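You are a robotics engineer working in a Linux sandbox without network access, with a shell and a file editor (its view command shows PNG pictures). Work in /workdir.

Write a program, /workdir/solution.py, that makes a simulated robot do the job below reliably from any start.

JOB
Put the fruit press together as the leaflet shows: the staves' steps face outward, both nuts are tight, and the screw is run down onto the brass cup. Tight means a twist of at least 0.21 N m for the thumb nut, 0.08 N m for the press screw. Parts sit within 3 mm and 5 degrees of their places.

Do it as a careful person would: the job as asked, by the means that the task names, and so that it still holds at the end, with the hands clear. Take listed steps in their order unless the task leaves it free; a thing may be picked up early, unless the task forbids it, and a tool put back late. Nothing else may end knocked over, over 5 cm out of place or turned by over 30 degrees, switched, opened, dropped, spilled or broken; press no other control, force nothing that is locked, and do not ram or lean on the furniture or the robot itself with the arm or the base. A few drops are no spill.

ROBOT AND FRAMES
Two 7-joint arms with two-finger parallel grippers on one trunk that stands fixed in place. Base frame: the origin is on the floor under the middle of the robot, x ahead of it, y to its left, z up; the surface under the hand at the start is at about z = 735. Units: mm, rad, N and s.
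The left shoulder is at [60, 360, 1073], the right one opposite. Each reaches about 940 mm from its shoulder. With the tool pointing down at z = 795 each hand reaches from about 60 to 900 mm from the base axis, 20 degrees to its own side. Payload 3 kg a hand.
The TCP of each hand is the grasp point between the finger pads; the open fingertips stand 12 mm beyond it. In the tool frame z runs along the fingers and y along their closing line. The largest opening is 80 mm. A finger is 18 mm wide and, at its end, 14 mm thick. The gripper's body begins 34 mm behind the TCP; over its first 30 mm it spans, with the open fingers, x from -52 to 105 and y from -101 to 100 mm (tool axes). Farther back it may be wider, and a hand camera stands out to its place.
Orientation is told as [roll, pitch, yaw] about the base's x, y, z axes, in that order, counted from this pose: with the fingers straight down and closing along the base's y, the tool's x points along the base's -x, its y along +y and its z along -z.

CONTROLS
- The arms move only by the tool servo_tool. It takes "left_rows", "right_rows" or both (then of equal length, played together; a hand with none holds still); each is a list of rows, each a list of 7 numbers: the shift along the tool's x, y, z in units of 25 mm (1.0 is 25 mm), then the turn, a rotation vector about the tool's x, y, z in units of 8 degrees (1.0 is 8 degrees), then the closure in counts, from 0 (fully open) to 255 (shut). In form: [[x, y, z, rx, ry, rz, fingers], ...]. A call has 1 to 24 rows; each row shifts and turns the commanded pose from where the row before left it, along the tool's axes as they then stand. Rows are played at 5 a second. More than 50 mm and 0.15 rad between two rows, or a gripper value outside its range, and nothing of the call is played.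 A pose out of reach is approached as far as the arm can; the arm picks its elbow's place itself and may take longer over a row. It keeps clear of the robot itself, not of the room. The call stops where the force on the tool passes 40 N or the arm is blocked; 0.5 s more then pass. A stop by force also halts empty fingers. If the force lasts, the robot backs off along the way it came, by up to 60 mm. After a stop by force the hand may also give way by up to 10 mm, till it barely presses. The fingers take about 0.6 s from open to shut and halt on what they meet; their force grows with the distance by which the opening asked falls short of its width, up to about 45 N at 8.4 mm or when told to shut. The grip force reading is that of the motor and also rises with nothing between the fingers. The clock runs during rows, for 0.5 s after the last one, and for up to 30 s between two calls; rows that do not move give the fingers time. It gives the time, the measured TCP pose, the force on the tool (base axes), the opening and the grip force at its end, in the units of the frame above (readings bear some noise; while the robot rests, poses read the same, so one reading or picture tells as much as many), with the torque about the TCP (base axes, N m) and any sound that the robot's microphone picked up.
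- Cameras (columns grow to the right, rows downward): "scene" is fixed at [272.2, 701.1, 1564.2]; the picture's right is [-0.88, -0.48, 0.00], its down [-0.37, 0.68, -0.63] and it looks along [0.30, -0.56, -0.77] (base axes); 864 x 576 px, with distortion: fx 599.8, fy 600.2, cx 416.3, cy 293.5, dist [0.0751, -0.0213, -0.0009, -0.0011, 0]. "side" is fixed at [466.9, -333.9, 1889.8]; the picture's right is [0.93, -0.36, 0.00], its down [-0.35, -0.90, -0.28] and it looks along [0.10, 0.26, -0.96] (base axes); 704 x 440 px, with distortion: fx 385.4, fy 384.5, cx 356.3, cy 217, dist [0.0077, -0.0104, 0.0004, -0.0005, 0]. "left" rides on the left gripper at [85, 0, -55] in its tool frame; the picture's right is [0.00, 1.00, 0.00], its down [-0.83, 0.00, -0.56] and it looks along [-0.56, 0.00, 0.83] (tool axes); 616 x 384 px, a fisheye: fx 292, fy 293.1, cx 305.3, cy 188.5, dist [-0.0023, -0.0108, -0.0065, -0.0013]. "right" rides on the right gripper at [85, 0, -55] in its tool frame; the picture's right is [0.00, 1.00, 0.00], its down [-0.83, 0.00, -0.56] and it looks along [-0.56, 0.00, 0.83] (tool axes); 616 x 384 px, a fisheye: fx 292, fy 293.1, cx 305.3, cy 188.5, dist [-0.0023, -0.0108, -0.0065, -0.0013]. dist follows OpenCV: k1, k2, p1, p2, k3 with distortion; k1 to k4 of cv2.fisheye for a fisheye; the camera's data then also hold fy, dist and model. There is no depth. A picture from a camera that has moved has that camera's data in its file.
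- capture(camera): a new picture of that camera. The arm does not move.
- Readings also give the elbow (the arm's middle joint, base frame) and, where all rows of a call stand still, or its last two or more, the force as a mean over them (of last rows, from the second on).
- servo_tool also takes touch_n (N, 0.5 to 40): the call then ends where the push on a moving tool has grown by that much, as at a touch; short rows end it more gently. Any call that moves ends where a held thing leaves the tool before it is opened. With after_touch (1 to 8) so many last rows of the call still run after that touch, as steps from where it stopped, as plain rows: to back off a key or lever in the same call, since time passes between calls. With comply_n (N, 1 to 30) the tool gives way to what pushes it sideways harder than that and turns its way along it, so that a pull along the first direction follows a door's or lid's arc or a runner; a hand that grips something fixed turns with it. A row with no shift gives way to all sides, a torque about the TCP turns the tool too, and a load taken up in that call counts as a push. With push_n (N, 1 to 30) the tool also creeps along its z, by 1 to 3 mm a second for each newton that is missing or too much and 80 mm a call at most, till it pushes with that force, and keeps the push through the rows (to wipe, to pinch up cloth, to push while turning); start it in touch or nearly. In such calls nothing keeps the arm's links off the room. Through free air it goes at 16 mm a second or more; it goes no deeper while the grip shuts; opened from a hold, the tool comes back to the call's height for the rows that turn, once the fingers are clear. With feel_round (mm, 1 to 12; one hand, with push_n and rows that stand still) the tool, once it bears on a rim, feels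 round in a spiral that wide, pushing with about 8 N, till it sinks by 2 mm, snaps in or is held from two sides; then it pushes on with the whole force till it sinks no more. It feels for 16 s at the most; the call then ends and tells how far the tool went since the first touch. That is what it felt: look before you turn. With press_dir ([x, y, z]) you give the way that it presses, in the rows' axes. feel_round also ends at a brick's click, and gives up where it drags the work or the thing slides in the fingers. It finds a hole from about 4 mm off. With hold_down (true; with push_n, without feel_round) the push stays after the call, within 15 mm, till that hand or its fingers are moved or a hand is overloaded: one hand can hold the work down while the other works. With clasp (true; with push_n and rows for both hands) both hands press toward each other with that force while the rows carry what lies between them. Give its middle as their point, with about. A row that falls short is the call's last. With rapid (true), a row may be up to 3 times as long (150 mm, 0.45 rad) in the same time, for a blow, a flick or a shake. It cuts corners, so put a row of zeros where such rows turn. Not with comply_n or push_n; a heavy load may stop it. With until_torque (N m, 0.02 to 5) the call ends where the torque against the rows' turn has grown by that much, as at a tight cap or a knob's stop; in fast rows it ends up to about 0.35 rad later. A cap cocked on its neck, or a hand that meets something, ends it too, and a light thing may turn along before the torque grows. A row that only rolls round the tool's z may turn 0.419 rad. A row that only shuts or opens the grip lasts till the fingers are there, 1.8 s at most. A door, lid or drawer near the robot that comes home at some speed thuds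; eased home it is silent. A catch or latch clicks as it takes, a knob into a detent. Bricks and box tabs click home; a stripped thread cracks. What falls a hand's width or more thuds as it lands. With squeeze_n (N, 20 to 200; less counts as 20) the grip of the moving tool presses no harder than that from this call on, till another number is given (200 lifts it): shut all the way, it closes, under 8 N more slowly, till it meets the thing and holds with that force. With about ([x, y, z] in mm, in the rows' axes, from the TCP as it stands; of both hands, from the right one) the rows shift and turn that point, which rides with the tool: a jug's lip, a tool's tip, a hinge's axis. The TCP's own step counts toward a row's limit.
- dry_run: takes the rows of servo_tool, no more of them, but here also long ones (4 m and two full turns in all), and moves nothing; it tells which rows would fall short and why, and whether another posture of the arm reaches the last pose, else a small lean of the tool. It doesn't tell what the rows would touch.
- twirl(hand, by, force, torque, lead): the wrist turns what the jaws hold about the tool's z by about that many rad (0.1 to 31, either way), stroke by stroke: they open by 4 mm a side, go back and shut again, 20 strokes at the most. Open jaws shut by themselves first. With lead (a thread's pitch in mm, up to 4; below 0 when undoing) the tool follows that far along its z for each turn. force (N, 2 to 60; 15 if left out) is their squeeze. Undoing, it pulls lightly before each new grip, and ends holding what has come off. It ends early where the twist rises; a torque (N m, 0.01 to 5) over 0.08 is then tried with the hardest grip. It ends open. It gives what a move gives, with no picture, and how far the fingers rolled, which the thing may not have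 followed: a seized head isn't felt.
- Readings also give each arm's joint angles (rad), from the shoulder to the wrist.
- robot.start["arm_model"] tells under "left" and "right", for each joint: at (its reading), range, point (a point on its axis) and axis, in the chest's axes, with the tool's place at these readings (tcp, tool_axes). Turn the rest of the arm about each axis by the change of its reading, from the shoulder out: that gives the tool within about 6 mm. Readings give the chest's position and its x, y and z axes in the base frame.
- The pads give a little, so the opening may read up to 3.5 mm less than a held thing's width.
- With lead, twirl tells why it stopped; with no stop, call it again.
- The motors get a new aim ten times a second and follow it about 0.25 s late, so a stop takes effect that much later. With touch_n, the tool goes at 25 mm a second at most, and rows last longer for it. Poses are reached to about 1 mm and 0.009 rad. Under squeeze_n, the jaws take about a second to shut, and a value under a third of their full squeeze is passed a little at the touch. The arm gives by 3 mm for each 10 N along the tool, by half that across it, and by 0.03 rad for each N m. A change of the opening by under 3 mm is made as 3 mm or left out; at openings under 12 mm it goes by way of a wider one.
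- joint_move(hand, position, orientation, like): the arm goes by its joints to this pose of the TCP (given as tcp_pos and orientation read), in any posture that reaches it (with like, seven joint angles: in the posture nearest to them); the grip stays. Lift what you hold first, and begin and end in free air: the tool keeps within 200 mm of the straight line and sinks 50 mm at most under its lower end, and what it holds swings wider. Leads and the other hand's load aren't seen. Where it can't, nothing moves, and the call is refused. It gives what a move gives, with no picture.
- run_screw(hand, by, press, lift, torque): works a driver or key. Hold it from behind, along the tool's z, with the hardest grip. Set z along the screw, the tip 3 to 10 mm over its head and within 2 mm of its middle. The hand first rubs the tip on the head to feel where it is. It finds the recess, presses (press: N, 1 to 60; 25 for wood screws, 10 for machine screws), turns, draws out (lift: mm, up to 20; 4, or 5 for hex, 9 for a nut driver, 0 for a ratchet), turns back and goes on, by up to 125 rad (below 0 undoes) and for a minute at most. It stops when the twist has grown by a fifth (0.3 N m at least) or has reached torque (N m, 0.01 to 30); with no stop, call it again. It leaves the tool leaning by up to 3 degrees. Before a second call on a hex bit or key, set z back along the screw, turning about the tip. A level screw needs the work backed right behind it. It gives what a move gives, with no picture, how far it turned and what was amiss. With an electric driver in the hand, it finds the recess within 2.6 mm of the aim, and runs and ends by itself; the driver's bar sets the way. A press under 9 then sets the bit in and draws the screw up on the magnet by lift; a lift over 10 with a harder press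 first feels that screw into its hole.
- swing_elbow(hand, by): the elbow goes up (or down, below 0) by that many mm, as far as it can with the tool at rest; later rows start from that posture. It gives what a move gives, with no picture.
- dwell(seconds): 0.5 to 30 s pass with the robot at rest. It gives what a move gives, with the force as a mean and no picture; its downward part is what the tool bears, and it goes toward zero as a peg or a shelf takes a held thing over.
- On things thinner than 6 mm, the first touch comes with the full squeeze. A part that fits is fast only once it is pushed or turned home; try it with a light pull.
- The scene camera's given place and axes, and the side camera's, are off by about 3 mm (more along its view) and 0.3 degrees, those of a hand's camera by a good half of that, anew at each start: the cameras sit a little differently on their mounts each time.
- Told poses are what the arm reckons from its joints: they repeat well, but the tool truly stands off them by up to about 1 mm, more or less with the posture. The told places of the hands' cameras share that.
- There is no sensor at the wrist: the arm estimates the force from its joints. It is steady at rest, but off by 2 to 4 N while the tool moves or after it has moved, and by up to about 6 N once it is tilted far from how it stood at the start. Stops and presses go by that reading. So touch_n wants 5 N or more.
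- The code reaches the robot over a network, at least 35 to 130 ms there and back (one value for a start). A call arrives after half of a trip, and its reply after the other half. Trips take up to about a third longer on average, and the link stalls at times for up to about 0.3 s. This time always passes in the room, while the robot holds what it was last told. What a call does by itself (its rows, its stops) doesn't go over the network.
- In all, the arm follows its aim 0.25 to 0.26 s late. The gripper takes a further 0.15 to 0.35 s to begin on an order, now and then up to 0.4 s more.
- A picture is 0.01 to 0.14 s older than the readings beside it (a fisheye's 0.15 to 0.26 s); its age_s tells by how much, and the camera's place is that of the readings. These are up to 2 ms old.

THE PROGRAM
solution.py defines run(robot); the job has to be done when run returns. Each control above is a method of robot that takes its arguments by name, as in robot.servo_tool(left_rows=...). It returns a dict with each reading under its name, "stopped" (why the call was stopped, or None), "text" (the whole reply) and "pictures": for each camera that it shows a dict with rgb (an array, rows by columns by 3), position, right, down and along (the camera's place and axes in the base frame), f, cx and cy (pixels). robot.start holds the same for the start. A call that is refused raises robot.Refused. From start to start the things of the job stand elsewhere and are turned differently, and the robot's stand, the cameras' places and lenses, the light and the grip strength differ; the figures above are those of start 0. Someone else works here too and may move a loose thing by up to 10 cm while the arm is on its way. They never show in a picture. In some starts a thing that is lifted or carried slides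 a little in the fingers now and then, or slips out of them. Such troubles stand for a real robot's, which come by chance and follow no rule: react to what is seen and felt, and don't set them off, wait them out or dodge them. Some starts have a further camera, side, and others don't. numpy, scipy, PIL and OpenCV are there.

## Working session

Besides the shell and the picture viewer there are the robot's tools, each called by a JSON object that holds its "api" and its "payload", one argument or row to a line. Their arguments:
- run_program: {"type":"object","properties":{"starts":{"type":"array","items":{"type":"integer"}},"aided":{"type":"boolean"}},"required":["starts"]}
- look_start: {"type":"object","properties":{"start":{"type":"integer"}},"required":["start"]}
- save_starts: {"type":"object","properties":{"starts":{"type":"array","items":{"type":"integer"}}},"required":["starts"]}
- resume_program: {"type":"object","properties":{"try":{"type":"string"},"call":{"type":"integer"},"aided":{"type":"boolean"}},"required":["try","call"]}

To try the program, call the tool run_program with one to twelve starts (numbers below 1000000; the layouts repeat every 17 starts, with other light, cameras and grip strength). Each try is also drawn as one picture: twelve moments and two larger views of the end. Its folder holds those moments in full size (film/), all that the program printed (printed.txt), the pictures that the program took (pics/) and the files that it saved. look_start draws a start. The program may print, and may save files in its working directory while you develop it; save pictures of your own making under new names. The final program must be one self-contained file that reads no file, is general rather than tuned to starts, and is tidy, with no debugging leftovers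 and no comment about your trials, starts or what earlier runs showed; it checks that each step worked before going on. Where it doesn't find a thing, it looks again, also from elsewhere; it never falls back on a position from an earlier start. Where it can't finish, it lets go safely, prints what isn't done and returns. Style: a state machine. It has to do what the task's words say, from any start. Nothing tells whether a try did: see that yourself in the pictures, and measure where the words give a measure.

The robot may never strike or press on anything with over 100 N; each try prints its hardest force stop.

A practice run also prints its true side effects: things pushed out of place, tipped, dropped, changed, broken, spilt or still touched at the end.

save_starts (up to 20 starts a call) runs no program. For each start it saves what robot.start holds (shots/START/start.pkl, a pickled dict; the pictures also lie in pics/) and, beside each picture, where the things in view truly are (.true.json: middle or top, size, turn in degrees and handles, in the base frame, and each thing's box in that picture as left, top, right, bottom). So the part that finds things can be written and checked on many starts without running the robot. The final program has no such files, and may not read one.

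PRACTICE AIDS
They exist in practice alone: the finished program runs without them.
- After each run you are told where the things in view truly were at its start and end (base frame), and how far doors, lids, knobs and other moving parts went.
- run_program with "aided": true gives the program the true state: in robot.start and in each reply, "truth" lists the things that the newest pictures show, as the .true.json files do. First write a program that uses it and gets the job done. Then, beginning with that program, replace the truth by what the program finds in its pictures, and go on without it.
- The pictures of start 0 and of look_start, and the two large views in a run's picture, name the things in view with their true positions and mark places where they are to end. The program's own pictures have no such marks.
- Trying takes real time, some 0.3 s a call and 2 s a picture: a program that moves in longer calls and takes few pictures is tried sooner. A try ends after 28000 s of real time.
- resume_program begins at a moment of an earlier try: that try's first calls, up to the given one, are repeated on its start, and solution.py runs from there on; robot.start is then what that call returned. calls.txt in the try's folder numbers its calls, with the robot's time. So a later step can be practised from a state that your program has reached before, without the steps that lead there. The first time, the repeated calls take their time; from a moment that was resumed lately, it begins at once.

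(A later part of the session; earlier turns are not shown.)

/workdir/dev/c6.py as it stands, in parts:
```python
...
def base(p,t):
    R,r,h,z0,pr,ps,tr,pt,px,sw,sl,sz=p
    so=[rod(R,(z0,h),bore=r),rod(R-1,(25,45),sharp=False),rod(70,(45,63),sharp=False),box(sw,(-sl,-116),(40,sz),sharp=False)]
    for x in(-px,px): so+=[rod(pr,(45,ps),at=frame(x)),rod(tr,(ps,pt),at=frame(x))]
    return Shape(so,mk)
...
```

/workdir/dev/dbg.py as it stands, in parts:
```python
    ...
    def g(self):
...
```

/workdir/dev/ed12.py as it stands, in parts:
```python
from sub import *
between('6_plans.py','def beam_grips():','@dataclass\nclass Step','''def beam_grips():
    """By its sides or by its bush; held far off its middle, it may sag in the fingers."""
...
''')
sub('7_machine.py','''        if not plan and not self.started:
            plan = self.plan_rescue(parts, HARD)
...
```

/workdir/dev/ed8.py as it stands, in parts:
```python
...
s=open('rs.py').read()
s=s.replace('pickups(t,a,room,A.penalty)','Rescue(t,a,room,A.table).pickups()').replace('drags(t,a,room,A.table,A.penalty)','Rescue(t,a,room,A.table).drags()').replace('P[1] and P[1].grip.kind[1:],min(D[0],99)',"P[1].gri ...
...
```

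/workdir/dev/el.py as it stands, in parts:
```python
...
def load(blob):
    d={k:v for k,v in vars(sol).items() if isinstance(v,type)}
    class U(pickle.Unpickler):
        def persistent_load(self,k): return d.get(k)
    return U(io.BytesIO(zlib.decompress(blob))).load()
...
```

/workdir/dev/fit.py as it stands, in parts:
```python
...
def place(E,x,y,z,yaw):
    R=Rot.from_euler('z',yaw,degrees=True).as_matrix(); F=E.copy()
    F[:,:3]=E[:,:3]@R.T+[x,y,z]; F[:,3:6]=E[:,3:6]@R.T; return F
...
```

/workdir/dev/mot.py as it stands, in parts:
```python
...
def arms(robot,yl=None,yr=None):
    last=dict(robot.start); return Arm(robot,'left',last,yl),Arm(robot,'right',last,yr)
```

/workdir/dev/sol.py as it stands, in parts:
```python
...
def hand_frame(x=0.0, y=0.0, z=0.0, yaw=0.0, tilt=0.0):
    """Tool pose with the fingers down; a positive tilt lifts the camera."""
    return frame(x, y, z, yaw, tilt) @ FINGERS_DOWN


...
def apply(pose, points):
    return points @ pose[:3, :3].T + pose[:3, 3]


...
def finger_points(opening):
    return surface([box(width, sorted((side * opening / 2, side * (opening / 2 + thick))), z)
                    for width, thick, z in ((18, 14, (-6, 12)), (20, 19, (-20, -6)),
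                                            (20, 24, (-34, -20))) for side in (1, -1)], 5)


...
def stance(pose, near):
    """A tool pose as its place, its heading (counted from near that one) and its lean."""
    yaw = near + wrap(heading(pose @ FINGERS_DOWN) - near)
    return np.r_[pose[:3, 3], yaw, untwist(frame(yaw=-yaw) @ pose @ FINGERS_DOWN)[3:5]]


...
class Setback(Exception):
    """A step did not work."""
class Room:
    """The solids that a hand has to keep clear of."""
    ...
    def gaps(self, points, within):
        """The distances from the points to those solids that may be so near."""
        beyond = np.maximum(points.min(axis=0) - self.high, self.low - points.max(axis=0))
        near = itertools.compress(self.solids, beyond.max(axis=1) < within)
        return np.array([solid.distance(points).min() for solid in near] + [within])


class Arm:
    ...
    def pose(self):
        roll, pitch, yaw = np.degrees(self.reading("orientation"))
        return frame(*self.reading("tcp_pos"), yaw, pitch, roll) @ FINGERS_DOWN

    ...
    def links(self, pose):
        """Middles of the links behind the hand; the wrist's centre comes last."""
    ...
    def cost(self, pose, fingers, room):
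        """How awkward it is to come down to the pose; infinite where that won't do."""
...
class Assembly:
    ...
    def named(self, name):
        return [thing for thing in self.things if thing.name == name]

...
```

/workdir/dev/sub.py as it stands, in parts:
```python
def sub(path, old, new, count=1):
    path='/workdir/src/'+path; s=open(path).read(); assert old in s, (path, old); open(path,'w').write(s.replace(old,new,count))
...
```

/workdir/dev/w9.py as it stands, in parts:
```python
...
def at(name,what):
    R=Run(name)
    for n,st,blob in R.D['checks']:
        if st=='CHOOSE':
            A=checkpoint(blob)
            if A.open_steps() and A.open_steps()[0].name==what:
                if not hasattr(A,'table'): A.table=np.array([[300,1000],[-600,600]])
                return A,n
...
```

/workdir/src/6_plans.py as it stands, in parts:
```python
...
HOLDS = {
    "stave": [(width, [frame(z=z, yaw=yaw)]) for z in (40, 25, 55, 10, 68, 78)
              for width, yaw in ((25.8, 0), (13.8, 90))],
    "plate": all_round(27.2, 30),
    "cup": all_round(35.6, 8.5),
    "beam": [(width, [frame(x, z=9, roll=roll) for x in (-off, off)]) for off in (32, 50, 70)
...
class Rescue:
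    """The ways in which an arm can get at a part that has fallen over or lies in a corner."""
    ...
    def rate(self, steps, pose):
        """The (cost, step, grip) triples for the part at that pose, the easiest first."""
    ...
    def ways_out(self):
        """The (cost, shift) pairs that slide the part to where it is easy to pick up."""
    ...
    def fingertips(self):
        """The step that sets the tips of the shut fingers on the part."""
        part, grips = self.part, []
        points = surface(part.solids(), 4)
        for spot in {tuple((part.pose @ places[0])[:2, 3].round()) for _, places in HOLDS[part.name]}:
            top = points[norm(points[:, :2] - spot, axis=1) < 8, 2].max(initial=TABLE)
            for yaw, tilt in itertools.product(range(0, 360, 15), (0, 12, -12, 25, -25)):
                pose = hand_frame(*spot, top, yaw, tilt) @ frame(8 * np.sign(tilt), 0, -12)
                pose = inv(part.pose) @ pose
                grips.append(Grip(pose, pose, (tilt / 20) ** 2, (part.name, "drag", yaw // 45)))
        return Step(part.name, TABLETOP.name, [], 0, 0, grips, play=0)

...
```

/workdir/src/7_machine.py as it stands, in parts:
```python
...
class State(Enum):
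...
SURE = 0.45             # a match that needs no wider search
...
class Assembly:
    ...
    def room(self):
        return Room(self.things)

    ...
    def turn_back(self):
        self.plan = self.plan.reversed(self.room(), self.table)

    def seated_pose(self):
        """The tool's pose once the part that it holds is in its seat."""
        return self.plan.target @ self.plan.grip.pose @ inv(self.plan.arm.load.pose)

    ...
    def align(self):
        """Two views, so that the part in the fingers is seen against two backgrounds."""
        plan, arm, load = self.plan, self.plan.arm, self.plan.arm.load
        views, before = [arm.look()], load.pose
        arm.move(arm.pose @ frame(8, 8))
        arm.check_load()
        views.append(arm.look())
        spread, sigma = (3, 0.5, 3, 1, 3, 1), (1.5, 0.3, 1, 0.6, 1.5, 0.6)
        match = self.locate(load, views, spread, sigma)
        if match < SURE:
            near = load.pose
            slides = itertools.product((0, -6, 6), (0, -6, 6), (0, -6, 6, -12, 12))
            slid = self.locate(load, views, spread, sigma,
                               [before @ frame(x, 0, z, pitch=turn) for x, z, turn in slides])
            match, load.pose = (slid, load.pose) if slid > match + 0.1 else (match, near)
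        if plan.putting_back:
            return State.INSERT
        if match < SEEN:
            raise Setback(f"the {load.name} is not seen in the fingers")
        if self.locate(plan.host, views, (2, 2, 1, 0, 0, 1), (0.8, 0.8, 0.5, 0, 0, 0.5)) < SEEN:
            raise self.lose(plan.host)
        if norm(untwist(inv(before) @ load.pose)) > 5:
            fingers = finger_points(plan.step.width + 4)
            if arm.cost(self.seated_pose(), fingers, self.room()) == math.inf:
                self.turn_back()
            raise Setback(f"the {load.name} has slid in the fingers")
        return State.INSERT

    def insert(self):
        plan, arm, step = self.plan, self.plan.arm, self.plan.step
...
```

```bash
cd /workdir/dev; python3 - <<'E'
from sub import *
sub('6_plans.py','''        for spot in {tuple((part.pose @ places[0])[:2, 3].round()) for _, places in HOLDS[part.name]}:
''','''        places = [part.pose @ place for _, places in HOLDS[part.name] for place in places]
        for spot in {tuple(place[:2, 3].round()) for place in places}:
''')
E
cd ..; ./build.sh; cd dev; python3 w9.py 030_start63:beam 022_start46:beam; cat > w12.py <<'E'
from w9 import *
A,n=at('030_start63','beam'); part,=A.named('beam')
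for t in A.things:
    if t not in A.fitted: print(t.name,t.pose[:2,3].round(),end='; ')
print(A.table)
rs=Rescue(part,A.arms[1],Room([t for t in A.things if t is not part]),A.table)
print([(round(c,1),w[:2].round()) for c,w in sorted(rs.ways_out(),key=first)])
print([(round(c,1),stance(part.pose@g.pose,0).round()) for c,s,g in rs.rate([rs.fingertips()],part.pose)[:4]])
E
python3 w12.py
```

```text
030_start63 261 [ 838. -214.] base [ 652. -169.] leaflet [ 907. -110.] 3
  direct right   cost 8.8 strain 2.9 grip 35.5 [ 843. -266.  757.  -85.    9.   20.] palm 7.3 leaflet fing 33.0 leaflet link 49 base 
  rescue right drag  cost 2.9 strain 1.8 grip 0.4 [ 851. -281.  766.   30.    0.  -12.] palm 12.6 base fing 49.8 leaflet link 23 base [-40. -69.]
  11 s
022_start46 257 [ 838. -214.] base [ 652. -169.] leaflet [ 911. -110.] 2
  direct right   cost 7.7 strain 3.0 grip 35.5 [ 843. -266.  757.  -85.    9.   20.] palm 9.5 base fing 35.8 leaflet link 49 base 
base [ 652. -169.]; leaflet [ 907. -110.]; rack [655.  98.]; screw [ 589. -371.]; block [ 589. -372.]; beam [ 838. -214.]; nut [ 486. -387.]; nut [ 463. -282.]; [[ 420.  1117.5]
 [-720.   545. ]]
[(np.float64(6.2), array([-40., -69.])), (np.float64(6.8), array([-27., -75.])), (np.float64(8.1), array([-61., -51.])), (np.float64(8.4), array([-51., -61.])), (np.float64(9.0), array([-14., -79.])), (np.float64(9.5), array([  -0., -160.])), (np.float64(11.1), array([-69., -40.])), (np.float64(16.8), array([-180.,  214.])), (np.float64(18.0), array([-140.,  242.]))]
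[(np.float64(3.2), array([ 851., -281.,  766.,   30.,    0.,  -12.])), (np.float64(4.4), array([ 851., -283.,  766.,   15.,    0.,  -12.])), (np.float64(5.2), array([ 851., -281.,  766., -150.,    0.,   12.])), (np.float64(5.5), array([ 851., -283.,  766., -165.,   -0.,   12.]))]Traceback (most recent call last):
  File "/workdir/dev/w9.py", line 23, in <module>
    t=time.time(); tell(A,A.plan_rescue(parts,HARD),'  rescue'); print('  %.0f s'%(time.time()-t))
                          ~~~~~~~~~~~~~^^^^^^^^^^^^
  File "/workdir/dev/sol.py", line 1868, in plan_rescue
    cost += 25 if plan.passing and not self.plan_onward(plan) else 0
                                       ~~~~~~~~~~~~~~~~^^^^^^
  File "/workdir/dev/sol.py", line 1849, in plan_onward
    part = replace(plan.part, pose=frame(*taker.rest[:3, 3], taker.easy_yaw(taker.rest)))
                                          ^^^^^^^^^^
AttributeError: 'Arm' object has no attribute 'rest'. Did you mean: 'press'?
```

```bash
cd /workdir/dev; python3 - <<'E'
from sub import *
sub('7_machine.py','''            fingers = finger_points(plan.step.width + 4)
            if arm.cost(self.seated_pose(), fingers, self.room()) == math.inf:
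                self.turn_back()
            raise Setback(f"the {load.name} has slid in the fingers")
''','''            fingers = finger_points(plan.step.width + 4)
            if arm.cost(self.seated_pose(), fingers, self.room()) == math.inf:
                self.turn_back()
            elif plan.tries and match >= SURE:
                return State.INSERT
            raise Setback(f"the {load.name} has slid in the fingers")
''')
E
cd ..; cat > dev/t_beam.py <<'E'

_open = Assembly.open_steps
Assembly.open_steps = lambda self: [s for s in _open(self) if s.name in ('cup', 'beam')]
Assembly.inspect = lambda self: State.DONE
E
python3 dev/resume.py 030_start63 261 CHOOSE dev/t_beam.py
```

```text
resume 030_start63 call 261 CHOOSE 4830
```

{"api": "resume_program", "payload": {
  "try": "030_start63",
  "call": 261
}}

```text
start 63: the program ran to its end; ended at 744 s after 124 calls; force stops 0; side effects: none; picture: runs/032_start63/film.png
truly, at the start (base frame, mm): press base middle [654.0, -160.0, 837.0], turned 169.0 degrees; stave middle [572.0, 128.0, 793.0], turned -93.0 degrees; stave middle [570.0, 76.0, 793.0], turned -93.0 degrees; stave middle [614.0, 126.0, 793.0], turned -93.0 degrees; stave middle [612.0, 74.0, 793.0], turned -93.0 degrees; stave middle [656.0, 124.0, 793.0], turned -93.0 degrees; stave middle [654.0, 72.0, 793.0], turned -93.0 degrees; stave middle [698.0, 122.0, 793.0], turned -93.0 degrees; stave middle [696.0, 70.0, 793.0], turned -93.0 degrees; stave middle [740.0, 120.0, 793.0], turned -93.0 degrees; stave middle [738.0, 68.0, 793.0], turned -93.0 degrees; wide hoop middle [555.0, 309.0, 743.0], turned 65.0 degrees; narrow hoop middle [889.0, 226.0, 743.0], turned 125.0 degrees; pressing plate middle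 [552.0, -494.0, 771.0], turned 74.0 degrees; thrust cup middle [470.0, -131.0, 743.0], turned -108.0 degrees; press beam middle [838.0, -214.0, 748.0], turned -84.0 degrees
truly, at the end (base frame, mm): press base middle [655.0, -162.0, 837.0], turned 170.0 degrees; stave middle [613.0, -211.0, 830.0], turned -45.0 degrees; stave middle [678.0, -222.0, 830.0], turned 27.0 degrees; stave middle [644.0, -226.0, 830.0], turned -9.0 degrees; stave middle [702.0, -198.0, 830.0], turned 62.0 degrees; stave middle [708.0, -163.0, 830.0], turned 98.0 degrees; stave middle [693.0, -133.0, 830.0], turned 134.0 degrees; stave middle [663.0, -116.0, 830.0], turned 171.0 degrees; stave middle [598.0, -180.0, 830.0], turned -82.0 degrees; stave middle [628.0, -122.0, 830.0], turned -154.0 degrees; stave middle [604.0, -145.0, 830.0], turned -118.0 degrees; wide hoop middle [653.0, -171.0, 806.0], turned -100.0 degrees; narrow hoop middle [654.0, -173.0, 870.0], turned 81.0 degrees; pressing plate middle [652.0, -171.0, 834.0], turned 174.0 degrees; thrust cup middle [653.0, -171.0, 866.0], turned 2.0 degrees; press beam middle [652.0, -172.0, 920.0], turned 170.0 degrees
DRAG: the fingertips did not come down on the beam
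DRAG: the beam had to be dragged out of a corner
Found the beam again
INSERT: the beam did not go in
CARRY: the beam has slipped out of the fingers
Found the beam again
INSERT: the beam did not go in
ALIGN: the beam has slid in the fingers
INSERT: the beam did not go in
CARRY: the beam has slipped out of the fingers
Found the beam again
INSERT: the beam did not go in
ALIGN: the beam has slid in the fingers
INSERT: the beam did not go in
ALIGN: the beam has slipped out of the fingers
SET_DOWN: the beam has slipped out of the fingers
Not done: beam, nut, screw
time 744.1 cpu 71
```

```bash
cd /workdir; grep -vE "^(RECOVER|CHOOSE)" runs/032_start63/log.txt | cut -c1-185 | sed -E 's/ after #[0-9]+ cpu [0-9]+//' | head -88
```

```text
===== beam right grip [68.3 5.2 31.4 113.4 -0.0 -12.0] ('beam', 'drag', 0) seat [798 -283 735 0 0 -83]
REACH
  #262 t501 r 24  [850.9 -280.6 811.5 30.1 -0.0 -12.1] F[-1.3 -0.9 1.6] Tz -0.04 w 0.0  
  #263 t502 r 1  [850.8 -280.6 811.4 30.1 -0.0 -12.1] F[-1.5 -0.8 1.3] Tz -0.04 w 0.0  
    @264 beam m0.78 [0.1 -0.0 0.0 0.0 0.0 -0.2] -> [837.7 -214.1 735.0 -83.7]
DRAG
  #266 t506 r 19 touch_n=6 [857.5 -283.9 789.0 29.4 -0.3 -13.3] F[-2.3 -1.0 1.0] Tz -0.05 w 0.0  the right forearm leant on something, up to 38 N|hardest press of base, trunk or arm so 
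  #267 t508 r 13 touch_n=6 [856.8 -283.0 788.9 29.5 -0.4 -13.0] F[-0.6 -0.1 1.7] Tz -0.17 w 0.0  the right forearm leant on something, up to 41 N|hardest press of base, trunk or arm so 
  !!! the fingertips did not come down on the beam
  #268 t509 r 1  [857.0 -283.1 789.1 29.4 -0.5 -13.1] F[-0.5 -0.4 1.6] Tz -0.16 w 0.0  the right forearm leant on something, up to 10 N|hardest press of base, trunk or arm so far: 41 N
  #269 t510 r 5  [856.2 -282.1 832.2 29.5 -0.3 -12.9] F[-0.5 -1.1 0.9] Tz -0.02 w 0.0  the right forearm leant on something, up to 10 N|hardest press of base, trunk or arm so far: 41 N
===== beam right grip [69.5 4.9 31.4 -81.3 -0.0 12.0] ('beam', 'drag', 4) seat [798 -283 735 0 0 -84]
REACH
  #270 t527 r 24  [850.7 -282.6 811.3 194.8 0.2 11.9] F[-0.3 -1.5 0.7] Tz 0.0 w 0.0  hardest press of base, trunk or arm so far: 41 N
  #271 t528 r 2  [850.8 -282.6 811.5 195.1 0.2 12.0] F[-0.1 -1.6 0.9] Tz -0.04 w 0.0  hardest press of base, trunk or arm so far: 41 N
    @272 beam m0.70 [-0.2 0.2 0.0 0.0 0.0 0.2] -> [837.8 -213.9 735.0 -83.5]
DRAG
  #274 t532 r 20 touch_n=6 [850.3 -282.7 766.3 195.0 -0.2 12.2] F[-1.5 -0.5 0.8] Tz 0.09 w 0.0  hardest press of base, trunk or arm so far: 41 N|stopped in row 20 (right hand): TOUCH
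  #275 t537 r 17 touch_n=20 [810.0 -354.0 766.1 195.0 -0.1 12.3] F[0.3 -0.6 3.6] Tz -0.12 w 0.0  hardest press of base, trunk or arm so far: 41 N
  !!! the beam had to be dragged out of a corner
  #276 t538 r 1  [810.0 -354.0 766.1 195.0 -0.1 12.3] F[0.4 -0.5 3.5] Tz -0.11 w 0.0  hardest press of base, trunk or arm so far: 41 N
  #277 t539 r 5  [809.5 -352.6 808.5 195.0 -0.2 12.2] F[0.9 -1.0 0.5] Tz 0.04 w 0.0  hardest press of base, trunk or arm so far: 41 N
EXAMINE
  #278 t545 r 24  [802.7 -310.6 880.4 38.1 -0.1 4.6] F[-1.6 -0.7 -0.3] Tz -0.06 w 80.0  hardest press of base, trunk or arm so far: 41 N
  #279 t548 r 15  [798.2 -285.7 910.0 -54.2 0.1 0.1] F[1.1 -0.6 0.2] Tz 0.07 w 80.0  hardest press of base, trunk or arm so far: 41 N
  #281 t553 r 22  [797.0 -284.8 901.5 50.8 -0.1 0.3] F[-0.5 -0.6 1.7] Tz -0.04 w 80.0  hardest press of base, trunk or arm so far: 41 N
  #283 t557 r 17  [797.3 -285.1 808.5 155.8 -0.0 0.2] F[-1.3 0.4 1.6] Tz 0.03 w 80.0  hardest press of base, trunk or arm so far: 41 N
    @280 HUNT3 beam r0.87 [816 -266 748]  lean 0 [-0.0 0.0 1.0] [0.87 0.09 0.71 0.00]
===== beam right grip [-26.0 0.0 18.4 0.0 0.0 -10.0] () seat [0 0 172 0 0 180]
REACH
  #285 t586 r 11  [817.7 -292.4 798.3 92.6 -0.0 -10.2] F[-1.1 0.8 0.6] Tz -0.15 w 46.0  hardest press of base, trunk or arm so far: 41 N
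    @286 beam m0.71 [-0.8 0.0 0.0 -0.0 0.0 0.0] -> [816.3 -266.6 735.0 92.6]
GRASP
  #288 t589 r 11 touch_n=8 [817.4 -292.3 753.9 92.6 -0.0 -10.2] F[-1.1 -1.4 0.4] Tz 0.01 w 46.0  hardest press of base, trunk or arm so far: 41 N
    @289 beam m0.60 [0.5 0.4 0.0 0.0 0.0 -0.1] -> [815.9 -266.1 735.0 92.6]
  #290 t591 r 1  [817.3 -292.3 753.9 92.6 -0.0 -10.2] F[-1.1 -1.8 0.3] Tz 0.0 w 29.9  hardest press of base, trunk or arm so far: 41 N
CARRY
  #291 t592 r 4  [817.4 -292.8 777.2 92.6 0.1 -10.0] F[-1.4 -0.1 -4.1] Tz -0.09 w 29.9  hardest press of base, trunk or arm so far: 41 N
  #292 t598 r 24  [636.9 -171.3 980.7 -4.6 0.1 -10.1] F[0.1 -2.2 -2.4] Tz -0.12 w 29.9  hardest press of base, trunk or arm so far: 41 N
  #293 t599 r 3  [625.2 -163.8 981.3 -11.1 0.1 -10.2] F[-0.9 -0.8 -3.9] Tz 0.0 w 29.9  hardest press of base, trunk or arm so far: 41 N
ALIGN
  #295 t600 r 2  [619.0 -154.7 980.2 -11.1 0.1 -10.2] F[0.1 -1.6 -3.5] Tz 0.06 w 29.9  hardest press of base, trunk or arm so far: 41 N
    @296 beam(held) m0.68 [-0.4 -0.1 1.0 -0.0 0.1 0.0] -> [-0.4 -0.1 1.0 -0.0 0.1 0.0]
    @296 base m0.84 [-2.0 1.2 -0.1 0.0 0.0 -0.0] -> [653.3 -170.9 734.8 168.8]
INSERT
  #297 t602 r 8 touch_n=10 [627.5 -165.2 962.1 -11.1 0.1 -10.2] F[-0.5 -0.4 0.2] Tz -0.03 w 29.9  hardest press of base, trunk or arm so far: 41 N
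  #298 t604 r 16 touch_n=6 [627.1 -165.5 959.1 -11.4 -0.4 -10.0] F[0.9 -1.2 -0.3] Tz 0.06 w 29.9  hardest press of base, trunk or arm so far: 41 N|stopped in row 5 (right hand): TOUCH
  #299 t605 r 15 touch_n=6 [627.2 -165.7 959.1 -11.5 0.1 -10.1] F[0.4 -1.4 -0.7] Tz -0.03 w 29.9  hardest press of base, trunk or arm so far: 41 N|stopped in row 4 (right hand): TOUCH
  #300 t610 r 2 push_n=8 feel_round=3 [625.8 -167.5 946.5 -11.5 0.3 -12.7] F[-1.2 -0.5 0.1] Tz 0.09 w 29.9  the right tool went since the first touch: [-1.6, -1.8, -12.4]|hardest press 
  !!! the beam did not go in
CARRY
  #301 t612 r 4  [626.8 -167.3 971.3 -11.5 0.4 -12.7] F[-0.4 -1.1 0.9] Tz 0.02 w 0.0  hardest press of base, trunk or arm so far: 41 N|stopped in row 4 (right hand): the held thing left
  !!! the beam has slipped out of the fingers
  #302 t613 r 1  [627.0 -167.2 971.5 -11.5 0.4 -12.7] F[-0.3 -1.2 0.9] Tz 0.01 w 45.8  hardest press of base, trunk or arm so far: 41 N
  #303 t614 r 5  [626.6 -167.4 1015.9 -11.5 0.4 -12.7] F[-1.1 -0.2 -0.5] Tz -0.08 w 45.8  hardest press of base, trunk or arm so far: 41 N
SEARCH
  #305 t617 r 8  [558.9 -202.9 1014.9 17.6 0.0 9.9] F[1.1 1.1 0.1] Tz 0.08 w 79.9  hardest press of base, trunk or arm so far: 41 N
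  #307 t620 r 11  [586.9 -230.0 1014.9 77.5 0.2 10.0] F[-0.2 0.5 0.4] Tz -0.09 w 79.9  hardest press of base, trunk or arm so far: 41 N
  #309 t624 r 19  [567.3 -162.9 1014.8 -42.5 -0.1 9.8] F[-0.7 -1.7 1.7] Tz 0.04 w 79.9  hardest press of base, trunk or arm so far: 41 N
    @310 beam m0.66 [-2.7 0.9 -46.4 -4.1 -0.6 -178.4] -> [653.5 -171.4 906.8 170.1]
===== beam right grip [0.0 0.0 17.0 0.0 0.0 0.0] () seat [0 0 172 0 0 180]
REACH
  #311 t627 r 7  [653.7 -171.4 968.6 -9.9 0.3 -0.0] F[-0.6 0.6 0.9] Tz 0.0 w 45.8  hardest press of base, trunk or arm so far: 41 N
    @312 beam m0.76 [0.3 0.2 0.0 0.0 0.0 -0.1] -> [653.8 -171.2 906.8 -10.0]
GRASP
  #313 t630 r 11 touch_n=8 [654.0 -171.8 923.9 -9.9 -0.2 0.1] F[-1.1 -0.1 2.4] Tz 0.0 w 45.8  hardest press of base, trunk or arm so far: 41 N
    @314 beam m0.57 [-0.5 -0.2 0.0 0.0 0.0 0.0] -> [653.2 -171.3 906.8 -9.9]
  #315 t632 r 1  [654.0 -171.8 924.1 -9.9 -0.2 0.1] F[-0.8 -0.4 2.4] Tz -0.03 w 30.0  hardest press of base, trunk or arm so far: 41 N
CARRY
  #316 t633 r 4  [653.4 -172.0 947.9 -9.9 -0.2 0.1] F[0.4 1.1 -4.4] Tz -0.03 w 30.0  hardest press of base, trunk or arm so far: 41 N
  #317 t636 r 9  [653.9 -170.5 980.0 -10.9 0.0 -0.2] F[-0.9 -0.2 -3.3] Tz -0.06 w 30.0  hardest press of base, trunk or arm so far: 41 N
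ALIGN
  #319 t636 r 2  [646.9 -161.0 979.3 -11.0 -0.0 -0.2] F[0.3 -0.7 -2.0] Tz 0.07 w 30.0  hardest press of base, trunk or arm so far: 41 N
    @320 beam(held) m0.52 [0.9 -0.0 0.2 -0.0 -0.1 0.0] -> [0.9 -0.0 0.2 -0.0 -0.1 0.0]
    @320 base m0.85 [-0.1 0.2 -0.1 0.0 0.0 -0.0] -> [653.4 -171.1 734.7 168.8]
INSERT
  #321 t639 r 8 touch_n=10 [654.3 -171.5 960.4 -11.4 0.1 0.3] F[0.0 -0.6 -3.9] Tz -0.03 w 30.0  hardest press of base, trunk or arm so far: 41 N
  #322 t640 r 16 touch_n=6 [654.4 -171.5 957.2 -11.4 0.1 0.2] F[-0.8 -1.5 -3.1] Tz -0.07 w 30.0  hardest press of base, trunk or arm so far: 41 N|stopped in row 5 (right hand): TOUCH
  #323 t642 r 15 touch_n=6 [654.9 -171.1 957.1 -11.0 -0.2 0.2] F[-0.2 -0.9 -3.1] Tz 0.01 w 30.0  hardest press of base, trunk or arm so far: 41 N|stopped in row 3 (right hand): TOUCH
  #324 t646 r 2 push_n=8 feel_round=3 [652.5 -172.4 947.6 -10.9 0.1 -0.9] F[-0.9 -0.5 -0.1] Tz 0.16 w 30.0  the right tool went since the first touch: [-2.6, -1.3, -9.3]|hardest press o
  !!! the beam did not go in
CARRY
  #325 t648 r 4  [653.1 -172.1 970.4 -10.9 0.1 -0.9] F[-1.1 -1.2 -2.7] Tz -0.12 w 26.2  hardest press of base, trunk or arm so far: 41 N
  #326 t651 r 5  [653.8 -171.7 980.6 -11.4 -0.2 0.2] F[-1.0 -0.4 -4.2] Tz 0.07 w 26.2  hardest press of base, trunk or arm so far: 41 N
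ALIGN
  #328 t652 r 2  [647.5 -161.9 980.4 -11.3 -0.2 0.2] F[-1.5 -1.5 -3.2] Tz 0.04 w 26.2  hardest press of base, trunk or arm so far: 41 N
    @329 beam(held) m0.18 [0.0 0.0 0.0 0.0 0.0 -0.0] -> [0.9 -0.0 0.2 -0.0 -0.1 0.0]
    @329 beam(held) m0.28 [0.7 0.0 9.0 0.4 -4.7 0.5] -> [1.6 0.0 9.3 0.3 -4.8 0.5]
```

```bash
cd /workdir; grep -l "leant" runs/0[2-3]*/log.txt; cd dev; cat > w13.py <<'E'
from w9 import *
A,n=at('030_start63','beam'); arm=A.arms[1]; base,=A.named('base')
tip=apply(base.pose,np.array([[-98,0,204.],[98,0,204]])); print(tip)
for z in (811,795,789):
    p=hand_frame(851,-281,z,30,-12)
    L=arm.links(p); w=L[-1]; along=p[:3,2]; across=(L[-2]-w)/50
    print('wrist',w.round(),'across',across.round(2),'tip rel (toward shoulder, across, up)',[(np.array([(t-w)@np.cross(across,along),(t-w)@across,-(t-w)@along]).round()) for t in tip], Room([base]).gaps(L,200).min()-48)
E
python3 w13.py; cat ik.py | head -40; python3 - <<'E'
import pickle
d=pickle.load(open('/workdir/shots/0/start.pkl','rb'))
for s in('left','right'):
    m=d['arm_model'][s]; print(s,{k:v for k,v in m.items() if k in('at','point','axis')})
E
```

```text
runs/027_start1/log.txt
runs/030_start62/log.txt
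runs/032_start63/log.txt
[[ 747.69 -188.39  938.88]
 [ 555.45 -150.2   938.88]]
wrist [ 727. -307.  997.] across [-0.07  0.99  0.09] tip rel (toward shoulder, across, up) [array([-15., 111., -73.]), array([172., 162., -42.])] 45.3214555861874
wrist [ 727. -307.  981.] across [-0.07  0.99  0.09] tip rel (toward shoulder, across, up) [array([-18., 112., -57.]), array([169., 163., -27.])] 35.23558984464961
wrist [ 727. -307.  975.] across [-0.07  0.99  0.09] tip rel (toward shoulder, across, up) [array([-19., 113., -51.]), array([168., 163., -21.])] 31.948563556627562
from dv import *
from scipy.optimize import least_squares
S=pickle.load(open('/workdir/shots/0/start.pkl','rb'))
def fk(side,q):
    m=S['arm_model'][side]; T=np.eye(4)
    for a,p,d in zip(np.array(m['axis']),np.array(m['point']),q-np.array(m['at'])):
        R=np.eye(4); R[:3,:3]=cv2.Rodrigues(a/norm(a)*d)[0]; R[:3,3]=p-R[:3,:3]@p; T=T@R
    E=np.eye(4); E[:3,:3]=np.array(m['tool_axes']).T; E[:3,3]=m['tcp']; return shifted(T@E,1073*UP)
def ik(side,goal,like):
    r=np.array(S['arm_model'][side]['range']); best=None
    for q7 in (-3,-1.5,0,1.5):
        q0=like.copy(); q0[6]=q7
        s=least_squares(lambda q:np.r_[untwist(inv(goal)@fk(side,q))*[1,1,1,5,5,5],(q-like)*[.3,.3,.3,.3,.3,.3,.01]],q0,bounds=(r[:,0],r[:,1]))
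        if best is None or s.cost<best.cost: best=s
    return np.degrees(best.x).round(0), norm(best.fun[:6]).round(1)
if __name__=='__main__':
  for x,z in ((480,1130),(540,1100)):
    for lean_ in (35,45,60,90):
        for roll in (0,90,180,270):
            out=[]
            for back in (0,150):
                g=frame(x,0,z,roll=lean_)@hand_frame(yaw=roll)@frame(z=-back)
                like=EASY_POSTURE+(LEVEL_POSTURE-EASY_POSTURE)*lean_/90
                out.append(ik('right',g,like))
            print(x,lean_,roll,*out)
left {'at': [0.2899, -0.19705, 0.09879, 2.18655, 0.02147, 1.15087, 0.37891], 'point': [[60.0, 360.0, 0.0], [60.0, 360.0, 0.0], [0.7, 377.7, 309.9], [75.5, 346.9, 326.0], [432.1, 203.4, 244.9], [432.1, 203.4, 244.9], [513.9, 170.9, 137.9]], 'axis': [[0.0, 0.0, -1.0], [0.2858, 0.9583, 0.0], [0.1876, -0.056, -0.9806], [0.3771, 0.926, 0.0193], [-0.8488, 0.3371, 0.4073], [0.369, 0.9294, -0.0003], [-0.0004, 0.0004, 1.0]]}
right {'at': [0.08727, -0.44296, 0.07906, 2.50018, 0.03927, 1.08228, 0.14015], 'point': [[60.0, -360.0, 0.0], [60.0, -360.0, 0.0], [-74.9, -371.8, 285.5], [-1.5, -358.8, 320.8], [372.2, -302.7, 213.8], [372.2, -302.7, 213.8], [459.5, -290.3, 106.9]], 'axis': [[0.0, 0.0, 1.0], [-0.0872, 0.9962, 0.0], [-0.427, -0.0374, 0.9035], [-0.158, 0.9869, -0.0338], [0.8748, 0.124, -0.4683], [-0.1398, 0.9902, 0.0009], [0.0011, 0.0011, -1.0]]}
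```

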